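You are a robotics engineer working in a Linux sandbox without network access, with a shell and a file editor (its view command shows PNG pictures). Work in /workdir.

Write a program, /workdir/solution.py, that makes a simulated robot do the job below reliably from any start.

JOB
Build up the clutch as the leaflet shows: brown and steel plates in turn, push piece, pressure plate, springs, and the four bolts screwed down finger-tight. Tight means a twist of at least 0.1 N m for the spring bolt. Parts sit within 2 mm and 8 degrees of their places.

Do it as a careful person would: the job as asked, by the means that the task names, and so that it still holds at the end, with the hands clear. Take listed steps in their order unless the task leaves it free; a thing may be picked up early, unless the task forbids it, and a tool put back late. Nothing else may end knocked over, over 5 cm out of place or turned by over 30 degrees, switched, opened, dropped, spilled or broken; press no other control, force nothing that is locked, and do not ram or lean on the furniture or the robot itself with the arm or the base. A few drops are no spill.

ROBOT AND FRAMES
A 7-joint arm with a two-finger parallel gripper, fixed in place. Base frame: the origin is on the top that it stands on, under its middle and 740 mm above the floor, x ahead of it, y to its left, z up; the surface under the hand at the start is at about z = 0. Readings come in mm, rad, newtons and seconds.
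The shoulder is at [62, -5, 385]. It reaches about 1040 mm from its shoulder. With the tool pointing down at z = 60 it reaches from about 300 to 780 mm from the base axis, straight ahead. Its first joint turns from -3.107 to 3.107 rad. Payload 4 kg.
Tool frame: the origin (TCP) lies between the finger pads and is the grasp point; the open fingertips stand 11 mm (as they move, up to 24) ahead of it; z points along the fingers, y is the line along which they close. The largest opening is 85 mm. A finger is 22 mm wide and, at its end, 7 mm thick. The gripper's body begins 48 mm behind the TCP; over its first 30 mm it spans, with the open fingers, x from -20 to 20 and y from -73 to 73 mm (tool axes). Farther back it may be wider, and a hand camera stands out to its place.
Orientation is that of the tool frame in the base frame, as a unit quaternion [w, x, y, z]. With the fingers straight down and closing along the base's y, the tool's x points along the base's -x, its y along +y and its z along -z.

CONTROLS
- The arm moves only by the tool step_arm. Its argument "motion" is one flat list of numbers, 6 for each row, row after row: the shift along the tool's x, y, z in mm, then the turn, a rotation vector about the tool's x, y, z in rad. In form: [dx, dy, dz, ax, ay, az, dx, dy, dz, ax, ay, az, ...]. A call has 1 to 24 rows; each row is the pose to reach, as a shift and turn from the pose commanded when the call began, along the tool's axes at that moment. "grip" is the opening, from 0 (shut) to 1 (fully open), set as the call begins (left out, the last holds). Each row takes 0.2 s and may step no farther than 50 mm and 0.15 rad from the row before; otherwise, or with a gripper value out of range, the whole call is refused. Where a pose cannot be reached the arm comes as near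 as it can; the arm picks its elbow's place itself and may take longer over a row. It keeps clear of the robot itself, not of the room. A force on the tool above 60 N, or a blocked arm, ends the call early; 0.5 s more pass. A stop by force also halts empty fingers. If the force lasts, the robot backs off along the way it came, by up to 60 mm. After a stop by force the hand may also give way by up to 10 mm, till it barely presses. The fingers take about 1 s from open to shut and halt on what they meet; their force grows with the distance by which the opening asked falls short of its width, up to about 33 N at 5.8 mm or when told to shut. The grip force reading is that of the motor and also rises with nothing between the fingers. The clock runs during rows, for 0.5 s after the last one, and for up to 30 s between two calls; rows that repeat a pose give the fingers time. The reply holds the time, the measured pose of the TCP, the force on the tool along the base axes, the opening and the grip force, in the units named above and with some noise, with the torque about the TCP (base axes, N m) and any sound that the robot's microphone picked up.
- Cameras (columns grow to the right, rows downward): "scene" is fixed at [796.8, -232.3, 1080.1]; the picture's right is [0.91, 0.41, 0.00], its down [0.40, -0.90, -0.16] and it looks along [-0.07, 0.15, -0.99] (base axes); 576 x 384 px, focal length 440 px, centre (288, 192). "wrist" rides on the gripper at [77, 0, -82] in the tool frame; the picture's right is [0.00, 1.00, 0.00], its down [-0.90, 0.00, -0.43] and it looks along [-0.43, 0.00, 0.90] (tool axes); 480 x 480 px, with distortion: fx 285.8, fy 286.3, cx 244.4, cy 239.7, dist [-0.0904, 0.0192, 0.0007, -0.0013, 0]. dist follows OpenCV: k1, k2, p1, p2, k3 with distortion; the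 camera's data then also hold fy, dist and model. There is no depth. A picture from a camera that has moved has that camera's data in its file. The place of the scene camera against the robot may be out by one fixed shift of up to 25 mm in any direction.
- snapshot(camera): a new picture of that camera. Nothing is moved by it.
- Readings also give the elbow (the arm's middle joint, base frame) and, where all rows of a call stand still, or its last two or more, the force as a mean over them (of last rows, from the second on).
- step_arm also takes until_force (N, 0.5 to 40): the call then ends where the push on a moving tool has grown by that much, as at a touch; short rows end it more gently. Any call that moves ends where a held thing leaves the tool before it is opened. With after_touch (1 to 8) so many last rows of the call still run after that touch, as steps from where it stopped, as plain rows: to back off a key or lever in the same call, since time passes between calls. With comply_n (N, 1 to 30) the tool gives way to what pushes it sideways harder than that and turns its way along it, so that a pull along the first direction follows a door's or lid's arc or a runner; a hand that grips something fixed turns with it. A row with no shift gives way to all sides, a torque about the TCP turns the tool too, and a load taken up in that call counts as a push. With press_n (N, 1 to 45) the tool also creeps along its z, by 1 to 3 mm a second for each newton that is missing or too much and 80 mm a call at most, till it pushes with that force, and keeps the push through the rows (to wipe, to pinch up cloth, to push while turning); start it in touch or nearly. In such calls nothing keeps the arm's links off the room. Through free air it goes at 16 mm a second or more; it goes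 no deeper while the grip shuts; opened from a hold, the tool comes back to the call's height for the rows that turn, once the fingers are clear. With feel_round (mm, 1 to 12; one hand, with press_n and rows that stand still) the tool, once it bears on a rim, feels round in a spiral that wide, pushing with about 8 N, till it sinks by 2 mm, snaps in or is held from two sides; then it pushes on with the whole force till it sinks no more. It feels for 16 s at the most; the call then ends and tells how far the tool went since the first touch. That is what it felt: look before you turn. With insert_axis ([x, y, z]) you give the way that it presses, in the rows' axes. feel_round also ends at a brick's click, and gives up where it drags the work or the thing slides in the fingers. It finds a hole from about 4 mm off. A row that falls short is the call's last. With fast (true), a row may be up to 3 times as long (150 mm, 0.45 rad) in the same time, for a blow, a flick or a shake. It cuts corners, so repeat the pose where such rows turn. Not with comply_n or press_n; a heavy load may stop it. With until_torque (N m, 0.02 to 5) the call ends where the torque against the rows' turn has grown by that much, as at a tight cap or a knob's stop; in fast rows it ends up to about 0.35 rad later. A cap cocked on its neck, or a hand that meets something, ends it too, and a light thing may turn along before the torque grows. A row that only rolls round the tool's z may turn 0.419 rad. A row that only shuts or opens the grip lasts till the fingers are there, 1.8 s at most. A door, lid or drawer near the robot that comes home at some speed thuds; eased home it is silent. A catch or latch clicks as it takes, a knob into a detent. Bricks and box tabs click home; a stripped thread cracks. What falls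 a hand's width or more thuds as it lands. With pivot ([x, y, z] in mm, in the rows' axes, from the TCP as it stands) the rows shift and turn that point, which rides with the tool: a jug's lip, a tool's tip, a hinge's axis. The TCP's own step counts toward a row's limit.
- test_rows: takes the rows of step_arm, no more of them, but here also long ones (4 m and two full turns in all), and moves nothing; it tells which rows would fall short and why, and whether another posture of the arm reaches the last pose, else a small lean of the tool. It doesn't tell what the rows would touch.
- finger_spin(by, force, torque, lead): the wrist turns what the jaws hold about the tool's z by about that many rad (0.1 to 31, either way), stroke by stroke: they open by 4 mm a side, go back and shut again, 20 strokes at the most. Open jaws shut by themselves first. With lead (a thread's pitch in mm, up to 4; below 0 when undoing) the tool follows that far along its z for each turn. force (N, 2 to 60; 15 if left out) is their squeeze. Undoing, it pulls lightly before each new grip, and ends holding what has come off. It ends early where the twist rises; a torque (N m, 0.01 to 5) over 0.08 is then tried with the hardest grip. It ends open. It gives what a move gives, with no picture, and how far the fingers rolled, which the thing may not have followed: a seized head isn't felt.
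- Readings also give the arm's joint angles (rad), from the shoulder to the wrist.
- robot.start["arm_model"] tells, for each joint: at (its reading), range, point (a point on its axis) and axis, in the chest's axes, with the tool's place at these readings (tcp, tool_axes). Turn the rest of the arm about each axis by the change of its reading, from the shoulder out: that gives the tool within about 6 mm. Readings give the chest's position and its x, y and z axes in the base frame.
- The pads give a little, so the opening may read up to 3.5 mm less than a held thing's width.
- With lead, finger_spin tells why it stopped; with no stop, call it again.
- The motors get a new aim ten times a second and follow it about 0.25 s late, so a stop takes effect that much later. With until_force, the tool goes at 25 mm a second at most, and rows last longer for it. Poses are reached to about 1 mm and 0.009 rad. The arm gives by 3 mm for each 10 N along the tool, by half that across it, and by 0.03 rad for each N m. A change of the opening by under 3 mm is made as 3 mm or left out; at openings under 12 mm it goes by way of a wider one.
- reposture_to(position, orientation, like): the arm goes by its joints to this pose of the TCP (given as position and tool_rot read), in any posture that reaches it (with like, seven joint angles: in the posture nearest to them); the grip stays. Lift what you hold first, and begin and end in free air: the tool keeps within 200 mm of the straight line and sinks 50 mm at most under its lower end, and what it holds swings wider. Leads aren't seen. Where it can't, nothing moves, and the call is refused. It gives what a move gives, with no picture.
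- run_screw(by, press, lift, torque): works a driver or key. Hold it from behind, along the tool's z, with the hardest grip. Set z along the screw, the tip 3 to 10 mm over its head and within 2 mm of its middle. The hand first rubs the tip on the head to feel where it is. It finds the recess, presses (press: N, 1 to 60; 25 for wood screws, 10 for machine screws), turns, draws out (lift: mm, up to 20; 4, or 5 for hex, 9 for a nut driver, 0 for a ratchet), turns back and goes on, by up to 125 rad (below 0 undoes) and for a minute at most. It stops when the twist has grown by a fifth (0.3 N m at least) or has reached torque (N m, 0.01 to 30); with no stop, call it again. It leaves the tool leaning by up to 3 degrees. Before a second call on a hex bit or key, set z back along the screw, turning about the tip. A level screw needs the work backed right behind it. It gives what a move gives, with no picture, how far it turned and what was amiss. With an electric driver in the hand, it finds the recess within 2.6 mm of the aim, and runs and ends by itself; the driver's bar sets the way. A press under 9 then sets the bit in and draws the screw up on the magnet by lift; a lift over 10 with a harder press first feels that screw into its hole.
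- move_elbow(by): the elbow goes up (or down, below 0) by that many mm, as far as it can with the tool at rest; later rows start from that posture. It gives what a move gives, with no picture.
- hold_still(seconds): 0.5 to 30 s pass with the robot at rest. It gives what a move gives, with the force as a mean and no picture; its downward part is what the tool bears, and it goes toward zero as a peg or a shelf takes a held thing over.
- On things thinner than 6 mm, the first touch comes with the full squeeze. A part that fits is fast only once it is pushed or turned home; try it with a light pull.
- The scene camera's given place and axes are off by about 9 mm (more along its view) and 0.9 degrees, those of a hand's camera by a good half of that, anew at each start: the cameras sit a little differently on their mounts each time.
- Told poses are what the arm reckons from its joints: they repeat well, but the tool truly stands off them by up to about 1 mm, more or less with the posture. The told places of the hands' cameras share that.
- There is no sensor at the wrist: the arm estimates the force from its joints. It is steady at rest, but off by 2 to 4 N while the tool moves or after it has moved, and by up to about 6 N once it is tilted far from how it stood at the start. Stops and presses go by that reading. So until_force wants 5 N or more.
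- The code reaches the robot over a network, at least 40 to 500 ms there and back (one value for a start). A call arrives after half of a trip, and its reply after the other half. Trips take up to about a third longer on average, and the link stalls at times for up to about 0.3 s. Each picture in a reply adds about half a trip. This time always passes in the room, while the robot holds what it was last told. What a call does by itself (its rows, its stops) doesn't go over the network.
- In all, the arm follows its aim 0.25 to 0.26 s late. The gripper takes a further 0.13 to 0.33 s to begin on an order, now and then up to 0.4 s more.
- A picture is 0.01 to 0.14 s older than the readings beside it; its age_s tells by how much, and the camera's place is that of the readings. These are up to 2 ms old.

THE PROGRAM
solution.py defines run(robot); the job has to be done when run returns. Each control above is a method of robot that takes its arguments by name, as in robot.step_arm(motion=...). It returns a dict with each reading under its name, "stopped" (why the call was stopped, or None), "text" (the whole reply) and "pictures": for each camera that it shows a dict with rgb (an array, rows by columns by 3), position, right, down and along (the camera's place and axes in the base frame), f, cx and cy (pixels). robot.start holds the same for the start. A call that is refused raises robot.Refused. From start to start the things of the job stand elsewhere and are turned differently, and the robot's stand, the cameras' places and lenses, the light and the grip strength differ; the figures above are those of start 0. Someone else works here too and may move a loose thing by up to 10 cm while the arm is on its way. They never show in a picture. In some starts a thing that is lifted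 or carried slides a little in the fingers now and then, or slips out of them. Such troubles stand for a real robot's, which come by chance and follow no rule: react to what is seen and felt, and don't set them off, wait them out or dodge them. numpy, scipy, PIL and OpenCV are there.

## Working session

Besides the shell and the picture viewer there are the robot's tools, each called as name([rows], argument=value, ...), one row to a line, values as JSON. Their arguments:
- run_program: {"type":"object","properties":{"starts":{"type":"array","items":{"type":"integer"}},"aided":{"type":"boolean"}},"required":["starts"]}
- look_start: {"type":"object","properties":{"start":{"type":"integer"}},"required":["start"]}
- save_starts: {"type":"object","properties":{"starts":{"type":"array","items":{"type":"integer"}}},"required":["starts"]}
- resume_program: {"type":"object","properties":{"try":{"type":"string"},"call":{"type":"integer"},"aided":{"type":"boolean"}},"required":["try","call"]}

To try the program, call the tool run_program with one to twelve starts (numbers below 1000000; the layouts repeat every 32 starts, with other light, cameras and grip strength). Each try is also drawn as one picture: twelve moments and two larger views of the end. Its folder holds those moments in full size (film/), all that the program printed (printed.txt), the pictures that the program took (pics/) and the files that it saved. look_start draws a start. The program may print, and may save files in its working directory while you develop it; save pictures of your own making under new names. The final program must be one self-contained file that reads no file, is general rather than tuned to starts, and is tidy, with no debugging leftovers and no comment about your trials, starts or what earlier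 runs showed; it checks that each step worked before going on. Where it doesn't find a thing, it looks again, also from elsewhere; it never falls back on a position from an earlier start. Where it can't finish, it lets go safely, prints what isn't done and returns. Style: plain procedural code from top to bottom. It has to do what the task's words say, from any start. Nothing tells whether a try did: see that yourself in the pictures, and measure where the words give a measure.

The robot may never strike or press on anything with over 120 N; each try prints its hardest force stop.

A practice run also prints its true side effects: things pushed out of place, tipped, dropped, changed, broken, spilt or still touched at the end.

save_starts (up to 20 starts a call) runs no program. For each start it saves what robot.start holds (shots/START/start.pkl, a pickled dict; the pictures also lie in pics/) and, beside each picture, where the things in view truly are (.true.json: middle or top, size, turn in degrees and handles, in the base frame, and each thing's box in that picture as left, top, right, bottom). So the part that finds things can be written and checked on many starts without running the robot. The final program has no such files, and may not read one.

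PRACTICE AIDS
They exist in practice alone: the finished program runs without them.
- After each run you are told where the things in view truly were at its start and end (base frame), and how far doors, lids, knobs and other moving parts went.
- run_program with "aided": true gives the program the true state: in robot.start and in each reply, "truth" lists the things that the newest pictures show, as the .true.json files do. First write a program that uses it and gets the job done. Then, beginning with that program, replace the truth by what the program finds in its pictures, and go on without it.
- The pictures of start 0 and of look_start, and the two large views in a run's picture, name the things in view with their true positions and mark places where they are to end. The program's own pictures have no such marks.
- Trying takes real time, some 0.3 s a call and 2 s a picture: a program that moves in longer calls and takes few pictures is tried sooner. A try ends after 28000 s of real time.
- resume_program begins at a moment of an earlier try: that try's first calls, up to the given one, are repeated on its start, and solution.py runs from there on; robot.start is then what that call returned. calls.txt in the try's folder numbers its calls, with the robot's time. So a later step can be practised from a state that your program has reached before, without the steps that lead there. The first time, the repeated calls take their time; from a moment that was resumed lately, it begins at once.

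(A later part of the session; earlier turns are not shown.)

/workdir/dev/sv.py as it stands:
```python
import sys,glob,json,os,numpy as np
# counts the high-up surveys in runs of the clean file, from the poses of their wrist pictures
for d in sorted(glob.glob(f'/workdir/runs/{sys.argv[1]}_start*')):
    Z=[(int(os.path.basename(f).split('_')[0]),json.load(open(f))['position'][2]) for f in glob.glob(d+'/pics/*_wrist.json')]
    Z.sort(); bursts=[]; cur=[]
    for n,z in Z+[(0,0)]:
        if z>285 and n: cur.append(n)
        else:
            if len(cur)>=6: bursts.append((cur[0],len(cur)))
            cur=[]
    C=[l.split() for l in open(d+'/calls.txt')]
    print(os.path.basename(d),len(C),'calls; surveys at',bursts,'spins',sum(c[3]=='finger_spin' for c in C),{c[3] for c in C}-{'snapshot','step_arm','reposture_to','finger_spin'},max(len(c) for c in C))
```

run_program(starts=[150,151,152,153,154,155,157,158,159,175])

```text
start 150: the program ran to its end; ended at 1794 s after 690 calls; force stops 0; side effects: none; picture: runs/033_start150/film.png
truly, at the start (base frame, mm): friction plate middle [470.0, -38.0, 24.0], turned 0.0 degrees; steel clutch plate middle [830.0, -38.0, 23.0], turned 7.0 degrees; friction plate middle [320.0, -38.0, 24.0], turned 14.0 degrees; steel clutch plate middle [980.0, -38.0, 23.0], turned 21.0 degrees; friction plate middle [470.0, 118.0, 24.0], turned 28.0 degrees; steel clutch plate middle [980.0, 118.0, 23.0], turned 35.0 degrees; friction plate middle [320.0, 118.0, 24.0], turned 42.0 degrees; brass push piece middle [650.0, 0.0, 31.0], turned 0.0 degrees; pressure plate middle [830.0, 118.0, 34.0], turned 0.0 degrees; clutch spring middle [558.0, -65.0, 25.0], turned 144.0 degrees; clutch spring middle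 [724.0, -20.0, 25.0], turned 127.0 degrees; clutch spring middle [610.0, -44.0, 25.0], turned -20.0 degrees; clutch spring middle [751.0, 65.0, 25.0], turned 118.0 degrees; spring bolt middle [593.0, -139.0, 13.0], turned -136.0 degrees; spring bolt middle [441.0, -140.0, 13.0], turned 134.0 degrees; spring bolt middle [666.0, -152.0, 11.0], turned -133.0 degrees
truly, at the end (base frame, mm): friction plate middle [650.0, 110.0, 48.0], turned -1.0 degrees; friction plate middle [650.0, 109.0, 58.0], turned 45.0 degrees; friction plate middle [650.0, 110.0, 64.0], turned 45.0 degrees; brass push piece middle [650.0, 110.0, 67.0], turned -1.0 degrees; pressure plate middle [650.0, 110.0, 77.0], turned -1.0 degrees; clutch spring middle [632.0, 91.0, 86.0], turned 151.0 degrees; clutch spring middle [632.0, 128.0, 86.0], turned 89.0 degrees; clutch spring middle [668.0, 128.0, 86.0], turned -14.0 degrees; clutch spring middle [668.0, 91.0, 86.0], turned 126.0 degrees; spring bolt middle [632.0, 92.0, 97.0], turned -120.0 degrees; spring bolt middle [668.0, 92.0, 97.0], turned 109.0 degrees; spring bolt middle [668.0, 128.0, 97.0], turned 96.0 degrees; spring bolt middle [632.0, 128.0, 97.0], turned -162.0 degrees; clutch basket middle [650.0, 110.0, 55.0], turned 0.0 degrees; clutch parts board middle [650.0, 40.0, 14.0], turned 0.0 degrees; clutch leaflet middle [709.0, 358.0, 133.0], turned 6.0 degrees
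The clutch is built up and its four bolts are finger-tight.

start 151: the program ran to its end; ended at 1798 s after 734 calls; force stops 0; side effects: none; picture: runs/033_start151/film.png
truly, at the start (base frame, mm): friction plate middle [755.0, -65.0, 24.0], turned 135.0 degrees; steel clutch plate middle [501.0, 190.0, 23.0], turned 142.0 degrees; friction plate middle [861.0, -171.0, 24.0], turned 149.0 degrees; steel clutch plate middle [394.0, 296.0, 23.0], turned 156.0 degrees; friction plate middle [645.0, -175.0, 24.0], turned 163.0 degrees; steel clutch plate middle [284.0, 185.0, 23.0], turned 170.0 degrees; friction plate middle [751.0, -281.0, 24.0], turned 177.0 degrees; brass push piece middle [601.0, 36.0, 31.0], turned 135.0 degrees; pressure plate middle [390.0, 79.0, 34.0], turned 135.0 degrees; clutch spring middle [684.0, 12.0, 25.0], turned 135.0 degrees; clutch spring middle [648.0, 48.0, 25.0], turned -175.0 degrees; clutch spring middle [613.0, 83.0, 25.0], turned -125.0 degrees; clutch spring middle [576.0, 107.0, 25.0], turned -42.0 degrees; spring bolt middle [651.0, 171.0, 13.0], turned 101.0 degrees; spring bolt middle [682.0, 89.0, 27.0], turned 135.0 degrees; spring bolt middle [774.0, 49.0, 13.0], turned 105.0 degrees
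truly, at the end (base frame, mm): friction plate middle [523.0, -42.0, 53.0], turned -135.0 degrees; friction plate middle [523.0, -42.0, 58.0], turned 180.0 degrees; friction plate middle [523.0, -42.0, 64.0], turned 180.0 degrees; brass push piece middle [523.0, -42.0, 67.0], turned 83.0 degrees; pressure plate middle [523.0, -41.0, 77.0], turned 135.0 degrees; clutch spring middle [523.0, -68.0, 86.0], turned 133.0 degrees; clutch spring middle [549.0, -42.0, 86.0], turned 178.0 degrees; clutch spring middle [499.0, -42.0, 86.0], turned -139.0 degrees; clutch spring middle [524.0, -16.0, 86.0], turned -56.0 degrees; spring bolt middle [549.0, -42.0, 97.0], turned 70.0 degrees; spring bolt middle [523.0, -17.0, 97.0], turned 23.0 degrees; spring bolt middle [523.0, -67.0, 97.0], turned 60.0 degrees; spring bolt middle [498.0, -42.0, 97.0], turned 69.0 degrees; clutch basket middle [523.0, -42.0, 55.0], turned 135.0 degrees; clutch parts board middle [573.0, 7.0, 14.0], turned 135.0 degrees; clutch leaflet middle [317.0, -176.0, 133.0], turned 133.0 degrees
The clutch is built up and its four bolts are finger-tight.

start 152: the program ran to its end; ended at 1877 s after 677 calls; force stops 0; side effects: none; picture: runs/033_start152/film.png
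truly, at the start (base frame, mm): friction plate middle [470.0, 12.0, 24.0], turned 0.0 degrees; steel clutch plate middle [830.0, 12.0, 23.0], turned 7.0 degrees; friction plate middle [320.0, 12.0, 24.0], turned 14.0 degrees; steel clutch plate middle [980.0, 12.0, 23.0], turned 21.0 degrees; friction plate middle [470.0, 168.0, 24.0], turned 28.0 degrees; steel clutch plate middle [980.0, 168.0, 23.0], turned 35.0 degrees; friction plate middle [320.0, 168.0, 24.0], turned 42.0 degrees; brass push piece middle [650.0, 50.0, 31.0], turned 0.0 degrees; pressure plate middle [830.0, 168.0, 34.0], turned 0.0 degrees; clutch spring middle [575.0, 8.0, 25.0], turned 0.0 degrees; clutch spring middle [625.0, 8.0, 25.0], turned 50.0 degrees; clutch spring middle [675.0, 8.0, 25.0], turned 100.0 degrees; clutch spring middle [716.0, 24.0, 25.0], turned 7.0 degrees; spring bolt middle [525.0, -74.0, 13.0], turned -103.0 degrees; spring bolt middle [630.0, -45.0, 27.0], turned 0.0 degrees; spring bolt middle [654.0, -89.0, 13.0], turned -126.0 degrees
truly, at the end (base frame, mm): friction plate middle [650.0, 160.0, 53.0], turned 90.0 degrees; friction plate middle [650.0, 160.0, 58.0], turned 0.0 degrees; friction plate middle [650.0, 160.0, 64.0], turned 45.0 degrees; brass push piece middle [650.0, 159.0, 67.0], turned -11.0 degrees; pressure plate middle [650.0, 159.0, 77.0], turned -90.0 degrees; clutch spring middle [632.0, 177.0, 86.0], turned 22.0 degrees; clutch spring middle [668.0, 178.0, 86.0], turned 62.0 degrees; clutch spring middle [632.0, 141.0, 86.0], turned 100.0 degrees; clutch spring middle [668.0, 141.0, 86.0], turned 12.0 degrees; spring bolt middle [668.0, 142.0, 97.0], turned -123.0 degrees; spring bolt middle [632.0, 142.0, 97.0], turned -24.0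 degrees; spring bolt middle [668.0, 178.0, 97.0], turned -68.0 degrees; spring bolt middle [632.0, 178.0, 97.0], turned -155.0 degrees; clutch basket middle [650.0, 160.0, 55.0], turned 0.0 degrees; clutch parts board middle [650.0, 90.0, 14.0], turned 0.0 degrees; clutch leaflet middle [778.0, 387.0, 133.0], turned 7.0 degrees
The clutch is built up and its four bolts are finger-tight.

start 153: the program ran to its end; ended at 1711 s after 636 calls; force stops 0; side effects: none; picture: runs/033_start153/film.png
truly, at the start (base frame, mm): friction plate middle [470.0, -38.0, 24.0], turned 0.0 degrees; steel clutch plate middle [830.0, -38.0, 23.0], turned 7.0 degrees; friction plate middle [320.0, -38.0, 24.0], turned 14.0 degrees; steel clutch plate middle [980.0, -38.0, 23.0], turned 21.0 degrees; friction plate middle [470.0, 118.0, 24.0], turned 28.0 degrees; steel clutch plate middle [980.0, 118.0, 23.0], turned 35.0 degrees; friction plate middle [320.0, 118.0, 24.0], turned 42.0 degrees; brass push piece middle [600.0, -3.0, 30.0], turned 141.0 degrees; pressure plate middle [830.0, 118.0, 34.0], turned 0.0 degrees; clutch spring middle [555.0, -31.0, 25.0], turned 86.0 degrees; clutch spring middle [732.0, 4.0, 25.0], turned -91.0 degrees; clutch spring middle [675.0, -42.0, 25.0], turned 100.0 degrees; clutch spring middle [725.0, -42.0, 25.0], turned 150.0 degrees; spring bolt middle [459.0, -132.0, 13.0], turned 26.0 degrees; spring bolt middle [631.0, -114.0, 26.0], turned -107.0 degrees; spring bolt middle [554.0, -133.0, 13.0], turned -144.0 degrees
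truly, at the end (base frame, mm): friction plate middle [651.0, 110.0, 48.0], turned 0.0 degrees; friction plate middle [651.0, 110.0, 58.0], turned 45.0 degrees; friction plate middle [651.0, 110.0, 64.0], turned 45.0 degrees; brass push piece middle [650.0, 110.0, 67.0], turned 143.0 degrees; pressure plate middle [650.0, 110.0, 77.0], turned -1.0 degrees; clutch spring middle [669.0, 92.0, 86.0], turned 52.0 degrees; clutch spring middle [632.0, 128.0, 86.0], turned -71.0 degrees; clutch spring middle [668.0, 128.0, 86.0], turned 102.0 degrees; clutch spring middle [632.0, 92.0, 86.0], turned 157.0 degrees; spring bolt middle [668.0, 92.0, 97.0], turned 34.0 degrees; spring bolt middle [668.0, 128.0, 97.0], turned -22.0 degrees; spring bolt middle [632.0, 92.0, 97.0], turned -142.0 degrees; spring bolt middle [632.0, 128.0, 97.0], turned -30.0 degrees; clutch basket middle [650.0, 110.0, 55.0], turned 0.0 degrees; clutch parts board middle [650.0, 40.0, 14.0], turned 0.0 degrees; clutch leaflet middle [733.0, 367.0, 133.0], turned -9.0 degrees
The clutch is built up and its four bolts are finger-tight.

start 154: the program ran to its end; ended at 1671 s after 612 calls; force stops 0; side effects: none; picture: runs/033_start154/film.png
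truly, at the start (base frame, mm): friction plate middle [470.0, -38.0, 24.0], turned 0.0 degrees; steel clutch plate middle [830.0, -38.0, 23.0], turned 7.0 degrees; friction plate middle [320.0, -38.0, 24.0], turned 14.0 degrees; steel clutch plate middle [980.0, -38.0, 23.0], turned 21.0 degrees; friction plate middle [470.0, 118.0, 24.0], turned 28.0 degrees; steel clutch plate middle [980.0, 118.0, 23.0], turned 35.0 degrees; friction plate middle [320.0, 118.0, 24.0], turned 42.0 degrees; brass push piece middle [584.0, 2.0, 30.0], turned 42.0 degrees; pressure plate middle [830.0, 118.0, 34.0], turned 0.0 degrees; clutch spring middle [559.0, -66.0, 25.0], turned -8.0 degrees; clutch spring middle [625.0, -42.0, 25.0], turned 50.0 degrees; clutch spring middle [675.0, -42.0, 25.0], turned 100.0 degrees; clutch spring middle [725.0, -42.0, 25.0], turned 150.0 degrees; spring bolt middle [536.0, -135.0, 13.0], turned 179.0 degrees; spring bolt middle [630.0, -95.0, 27.0], turned 0.0 degrees; spring bolt middle [671.0, -124.0, 13.0], turned 144.0 degrees
truly, at the end (base frame, mm): friction plate middle [651.0, 110.0, 53.0], turned 90.0 degrees; friction plate middle [650.0, 110.0, 58.0], turned 45.0 degrees; friction plate middle [650.0, 110.0, 64.0], turned 45.0 degrees; brass push piece middle [650.0, 109.0, 67.0], turned 38.0 degrees; pressure plate middle [650.0, 110.0, 77.0], turned 0.0 degrees; clutch spring middle [668.0, 91.0, 86.0], turned -10.0 degrees; clutch spring middle [632.0, 92.0, 86.0], turned 59.0 degrees; clutch spring middle [668.0, 128.0, 86.0], turned 99.0 degrees; clutch spring middle [632.0, 128.0, 86.0], turned 112.0 degrees; spring bolt middle [632.0, 128.0, 97.0], turned 148.0 degrees; spring bolt middle [632.0, 92.0, 97.0], turned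 -20.0 degrees; spring bolt middle [668.0, 128.0, 97.0], turned -171.0 degrees; spring bolt middle [668.0, 92.0, 97.0], turned 18.0 degrees; clutch basket middle [650.0, 110.0, 55.0], turned 0.0 degrees; clutch parts board middle [650.0, 40.0, 14.0], turned 0.0 degrees; clutch leaflet middle [744.0, 371.0, 133.0], turned 8.0 degrees
The clutch is built up and its four bolts are finger-tight.

start 155: the program ran to its end; ended at 1685 s after 627 calls; force stops 0; side effects: none; picture: runs/033_start155/film.png
truly, at the start (base frame, mm): friction plate middle [470.0, -38.0, 24.0], turned 0.0 degrees; steel clutch plate middle [830.0, -38.0, 23.0], turned 7.0 degrees; friction plate middle [320.0, -38.0, 24.0], turned 14.0 degrees; steel clutch plate middle [980.0, -38.0, 23.0], turned 21.0 degrees; friction plate middle [470.0, 118.0, 24.0], turned 28.0 degrees; steel clutch plate middle [980.0, 118.0, 23.0], turned 35.0 degrees; friction plate middle [320.0, 118.0, 24.0], turned 42.0 degrees; brass push piece middle [667.0, 14.0, 30.0], turned 88.0 degrees; pressure plate middle [830.0, 118.0, 34.0], turned 0.0 degrees; clutch spring middle [709.0, 3.0, 25.0], turned 46.0 degrees; clutch spring middle [625.0, -42.0, 25.0], turned 50.0 degrees; clutch spring middle [749.0, 61.0, 25.0], turned 103.0 degrees; clutch spring middle [725.0, -42.0, 25.0], turned 150.0 degrees; spring bolt middle [628.0, -138.0, 13.0], turned 44.0 degrees; spring bolt middle [630.0, -95.0, 27.0], turned 0.0 degrees; spring bolt middle [753.0, -126.0, 13.0], turned 20.0 degrees
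truly, at the end (base frame, mm): friction plate middle [650.0, 110.0, 48.0], turned 0.0 degrees; friction plate middle [650.0, 110.0, 53.0], turned 89.0 degrees; friction plate middle [650.0, 110.0, 64.0], turned 45.0 degrees; brass push piece middle [650.0, 110.0, 67.0], turned 91.0 degrees; pressure plate middle [650.0, 110.0, 77.0], turned -2.0 degrees; clutch spring middle [632.0, 129.0, 86.0], turned 51.0 degrees; clutch spring middle [667.0, 129.0, 86.0], turned 50.0 degrees; clutch spring middle [668.0, 92.0, 86.0], turned 137.0 degrees; clutch spring middle [633.0, 92.0, 86.0], turned 134.0 degrees; spring bolt middle [632.0, 92.0, 97.0], turned 66.0 degrees; spring bolt middle [668.0, 128.0, 97.0], turned 43.0 degrees; spring bolt middle [632.0, 128.0, 97.0], turned 14.0 degrees; spring bolt middle [668.0, 92.0, 97.0], turned 99.0 degrees; clutch basket middle [650.0, 110.0, 55.0], turned 0.0 degrees; clutch parts board middle [650.0, 40.0, 14.0], turned 0.0 degrees; clutch leaflet middle [706.0, 344.0, 133.0], turned 5.0 degrees
The clutch is built up and its four bolts are finger-tight.

start 157: the program ran to its end; ended at 2028 s after 719 calls; force stops 0; side effects: none; picture: runs/033_start157/film.png
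truly, at the start (base frame, mm): friction plate middle [470.0, -38.0, 24.0], turned 0.0 degrees; steel clutch plate middle [830.0, -38.0, 23.0], turned 7.0 degrees; friction plate middle [320.0, -38.0, 24.0], turned 14.0 degrees; steel clutch plate middle [980.0, -38.0, 23.0], turned 21.0 degrees; friction plate middle [470.0, 118.0, 24.0], turned 28.0 degrees; steel clutch plate middle [980.0, 118.0, 23.0], turned 35.0 degrees; friction plate middle [320.0, 118.0, 24.0], turned 42.0 degrees; brass push piece middle [571.0, -2.0, 30.0], turned -69.0 degrees; pressure plate middle [830.0, 118.0, 34.0], turned 0.0 degrees; clutch spring middle [719.0, -47.0, 25.0], turned -153.0 degrees; clutch spring middle [625.0, -42.0, 25.0], turned 50.0 degrees; clutch spring middle [675.0, -42.0, 25.0], turned 100.0 degrees; clutch spring middle [712.0, -1.0, 25.0], turned -104.0 degrees; spring bolt middle [607.0, -139.0, 13.0], turned -32.0 degrees; spring bolt middle [666.0, -138.0, 13.0], turned -175.0 degrees; spring bolt middle [711.0, -135.0, 13.0], turned -129.0 degrees
truly, at the end (base frame, mm): friction plate middle [651.0, 110.0, 48.0], turned 0.0 degrees; friction plate middle [650.0, 109.0, 58.0], turned 45.0 degrees; friction plate middle [650.0, 110.0, 64.0], turned 45.0 degrees; brass push piece middle [650.0, 109.0, 67.0], turned -76.0 degrees; pressure plate middle [650.0, 110.0, 77.0], turned 90.0 degrees; clutch spring middle [632.0, 128.0, 86.0], turned -141.0 degrees; clutch spring middle [631.0, 91.0, 86.0], turned 56.0 degrees; clutch spring middle [668.0, 127.0, 86.0], turned 109.0 degrees; clutch spring middle [668.0, 92.0, 86.0], turned -98.0 degrees; spring bolt middle [632.0, 92.0, 97.0], turned -28.0 degrees; spring bolt middle [668.0, 128.0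, 97.0], turned -132.0 degrees; spring bolt middle [632.0, 128.0, 97.0], turned -141.0 degrees; spring bolt middle [668.0, 92.0, 97.0], turned -139.0 degrees; clutch basket middle [650.0, 110.0, 55.0], turned 0.0 degrees; clutch parts board middle [650.0, 40.0, 14.0], turned 0.0 degrees; clutch leaflet middle [773.0, 374.0, 133.0], turned -5.0 degrees
The clutch is built up and its four bolts are finger-tight.

start 158: the program ran to its end; ended at 1894 s after 645 calls; force stops 0; side effects: none; picture: runs/033_start158/film.png
truly, at the start (base frame, mm): friction plate middle [470.0, -38.0, 24.0], turned 0.0 degrees; steel clutch plate middle [830.0, -38.0, 23.0], turned 7.0 degrees; friction plate middle [320.0, -38.0, 24.0], turned 14.0 degrees; steel clutch plate middle [980.0, -38.0, 23.0], turned 21.0 degrees; friction plate middle [470.0, 118.0, 24.0], turned 28.0 degrees; steel clutch plate middle [980.0, 118.0, 23.0], turned 35.0 degrees; friction plate middle [320.0, 118.0, 24.0], turned 42.0 degrees; brass push piece middle [680.0, -2.0, 30.0], turned 50.0 degrees; pressure plate middle [830.0, 118.0, 34.0], turned 0.0 degrees; clutch spring middle [575.0, -42.0, 25.0], turned 0.0 degrees; clutch spring middle [717.0, 6.0, 25.0], turned 7.0 degrees; clutch spring middle [675.0, -42.0, 25.0], turned 100.0 degrees; clutch spring middle [725.0, -42.0, 25.0], turned 150.0 degrees; spring bolt middle [561.0, -111.0, 26.0], turned 44.0 degrees; spring bolt middle [726.0, -130.0, 13.0], turned 175.0 degrees; spring bolt middle [605.0, -138.0, 13.0], turned -33.0 degrees
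truly, at the end (base frame, mm): friction plate middle [650.0, 110.0, 53.0], turned 90.0 degrees; friction plate middle [650.0, 110.0, 58.0], turned 45.0 degrees; friction plate middle [650.0, 110.0, 64.0], turned 45.0 degrees; brass push piece middle [650.0, 110.0, 67.0], turned 47.0 degrees; pressure plate middle [650.0, 110.0, 77.0], turned -1.0 degrees; clutch spring middle [633.0, 128.0, 86.0], turned 2.0 degrees; clutch spring middle [668.0, 92.0, 86.0], turned 47.0 degrees; clutch spring middle [668.0, 128.0, 86.0], turned 105.0 degrees; clutch spring middle [632.0, 92.0, 86.0], turned 158.0 degrees; spring bolt middle [668.0, 128.0, 97.0], turned 104.0 degrees; spring bolt middle [632.0, 128.0, 97.0], turned 163.0 degrees; spring bolt middle [632.0, 92.0, 97.0], turned -36.0 degrees; spring bolt middle [668.0, 92.0, 97.0], turned 67.0 degrees; clutch basket middle [650.0, 110.0, 55.0], turned 0.0 degrees; clutch parts board middle [650.0, 40.0, 14.0], turned 0.0 degrees; clutch leaflet middle [695.0, 375.0, 133.0], turned 6.0 degrees
The clutch is built up and its four bolts are finger-tight.

start 159: the program ran to its end; ended at 1781 s after 602 calls; force stops 0; side effects: none; picture: runs/033_start159/film.png
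truly, at the start (base frame, mm): friction plate middle [755.0, -65.0, 24.0], turned 135.0 degrees; steel clutch plate middle [501.0, 190.0, 23.0], turned 142.0 degrees; friction plate middle [861.0, -171.0, 24.0], turned 149.0 degrees; steel clutch plate middle [394.0, 296.0, 23.0], turned 156.0 degrees; friction plate middle [645.0, -175.0, 24.0], turned 163.0 degrees; steel clutch plate middle [284.0, 185.0, 23.0], turned 170.0 degrees; friction plate middle [751.0, -281.0, 24.0], turned 177.0 degrees; brass push piece middle [575.0, 63.0, 30.0], turned -83.0 degrees; pressure plate middle [390.0, 79.0, 34.0], turned 135.0 degrees; clutch spring middle [686.0, -4.0, 25.0], turned -14.0 degrees; clutch spring middle [648.0, 48.0, 25.0], turned -175.0 degrees; clutch spring middle [613.0, 83.0, 25.0], turned -125.0 degrees; clutch spring middle [578.0, 118.0, 25.0], turned -75.0 degrees; spring bolt middle [677.0, 152.0, 13.0], turned 137.0 degrees; spring bolt middle [725.0, 101.0, 13.0], turned 68.0 degrees; spring bolt middle [607.0, 222.0, 13.0], turned 6.0 degrees
truly, at the end (base frame, mm): friction plate middle [523.0, -42.0, 48.0], turned 135.0 degrees; friction plate middle [523.0, -42.0, 64.0], turned 180.0 degrees; brass push piece middle [523.0, -42.0, 67.0], turned -53.0 degrees; pressure plate middle [524.0, -42.0, 77.0], turned 135.0 degrees; clutch spring middle [524.0, -16.0, 86.0], turned -23.0 degrees; clutch spring middle [549.0, -42.0, 86.0], turned 171.0 degrees; clutch spring middle [498.0, -42.0, 86.0], turned -128.0 degrees; clutch spring middle [523.0, -67.0, 86.0], turned -85.0 degrees; spring bolt middle [498.0, -42.0, 97.0], turned 171.0 degrees; spring bolt middle [549.0, -42.0, 97.0], turned 78.0 degrees; spring bolt middle [523.0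, -16.0, 97.0], turned -27.0 degrees; spring bolt middle [523.0, -67.0, 97.0], turned 117.0 degrees; clutch basket middle [523.0, -42.0, 55.0], turned 135.0 degrees; clutch parts board middle [573.0, 7.0, 14.0], turned 135.0 degrees; clutch leaflet middle [360.0, -179.0, 133.0], turned 135.0 degrees
The clutch is built up and its four bolts are finger-tight.

start 175: the program ran to its end; ended at 1973 s after 751 calls; force stops 0; side effects: none; picture: runs/033_start175/film.png
truly, at the start (base frame, mm): friction plate middle [470.0, -38.0, 24.0], turned 0.0 degrees; steel clutch plate middle [830.0, -38.0, 23.0], turned 7.0 degrees; friction plate middle [320.0, -38.0, 24.0], turned 14.0 degrees; steel clutch plate middle [980.0, -38.0, 23.0], turned 21.0 degrees; friction plate middle [470.0, 118.0, 24.0], turned 28.0 degrees; steel clutch plate middle [980.0, 118.0, 23.0], turned 35.0 degrees; friction plate middle [320.0, 118.0, 24.0], turned 42.0 degrees; brass push piece middle [594.0, 8.0, 30.0], turned 16.0 degrees; pressure plate middle [830.0, 118.0, 34.0], turned 0.0 degrees; clutch spring middle [575.0, -42.0, 25.0], turned 0.0 degrees; clutch spring middle [625.0, -42.0, 25.0], turned 50.0 degrees; clutch spring middle [675.0, -42.0, 25.0], turned 100.0 degrees; clutch spring middle [741.0, -57.0, 25.0], turned 105.0 degrees; spring bolt middle [650.0, -135.0, 13.0], turned 58.0 degrees; spring bolt middle [444.0, -137.0, 13.0], turned 145.0 degrees; spring bolt middle [565.0, -151.0, 11.0], turned -142.0 degrees
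truly, at the end (base frame, mm): friction plate middle [650.0, 109.0, 53.0], turned 90.0 degrees; friction plate middle [650.0, 110.0, 58.0], turned 45.0 degrees; friction plate middle [650.0, 110.0, 64.0], turned 45.0 degrees; brass push piece middle [650.0, 110.0, 67.0], turned 26.0 degrees; pressure plate middle [650.0, 110.0, 77.0], turned -1.0 degrees; clutch spring middle [668.0, 92.0, 86.0], turned -10.0 degrees; clutch spring middle [632.0, 92.0, 86.0], turned 53.0 degrees; clutch spring middle [668.0, 128.0, 86.0], turned 103.0 degrees; clutch spring middle [631.0, 128.0, 86.0], turned 124.0 degrees; spring bolt middle [632.0, 92.0, 97.0], turned 71.0 degrees; spring bolt middle [668.0, 92.0, 97.0], turned 127.0 degrees; spring bolt middle [668.0, 128.0, 97.0], turned 95.0 degrees; spring bolt middle [632.0, 128.0, 97.0], turned -12.0 degrees; clutch basket middle [650.0, 110.0, 55.0], turned 0.0 degrees; clutch parts board middle [650.0, 40.0, 14.0], turned 0.0 degrees; clutch leaflet middle [790.0, 355.0, 133.0], turned 10.0 degrees
The clutch is built up and its four bolts are finger-tight.
```

```bash
cd /workdir; python3 dev/sv.py 033; python3 - <<'E'
from PIL import Image, ImageDraw
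import glob
R=sorted(glob.glob('/workdir/runs/033_start*')); M=Image.new('RGB',(1200,480))
for i,d in enumerate(R):
    im=Image.open(sorted(glob.glob(d+'/film/*.png'))[-1]).convert('RGB')
    f=Image.open(d+'/film.png').convert('RGB').crop((760,600,1160,1000)).resize((240,240),Image.LANCZOS)
    ImageDraw.Draw(f).text((3,3),d[-3:],fill='red'); M.paste(f,(240*(i%5),240*(i//5)))
M.save('/workdir/v/a.png')
E
```

```text
033_start150 690 calls; surveys at [(30, 10)] spins 14 set() 4
033_start151 734 calls; surveys at [(30, 9), (162, 9), (579, 9)] spins 15 set() 4
033_start152 677 calls; surveys at [(30, 10), (107, 10), (259, 10)] spins 12 set() 4
033_start153 636 calls; surveys at [(30, 10)] spins 12 set() 4
033_start154 612 calls; surveys at [(30, 10)] spins 14 set() 4
033_start155 627 calls; surveys at [(30, 10)] spins 14 set() 4
033_start157 719 calls; surveys at [(30, 9), (164, 9), (675, 9)] spins 14 set() 4
033_start158 645 calls; surveys at [(30, 10)] spins 14 set() 4
033_start159 602 calls; surveys at [(30, 9)] spins 13 set() 4
033_start175 751 calls; surveys at [(30, 10), (269, 10), (501, 10)] spins 14 set() 4
```

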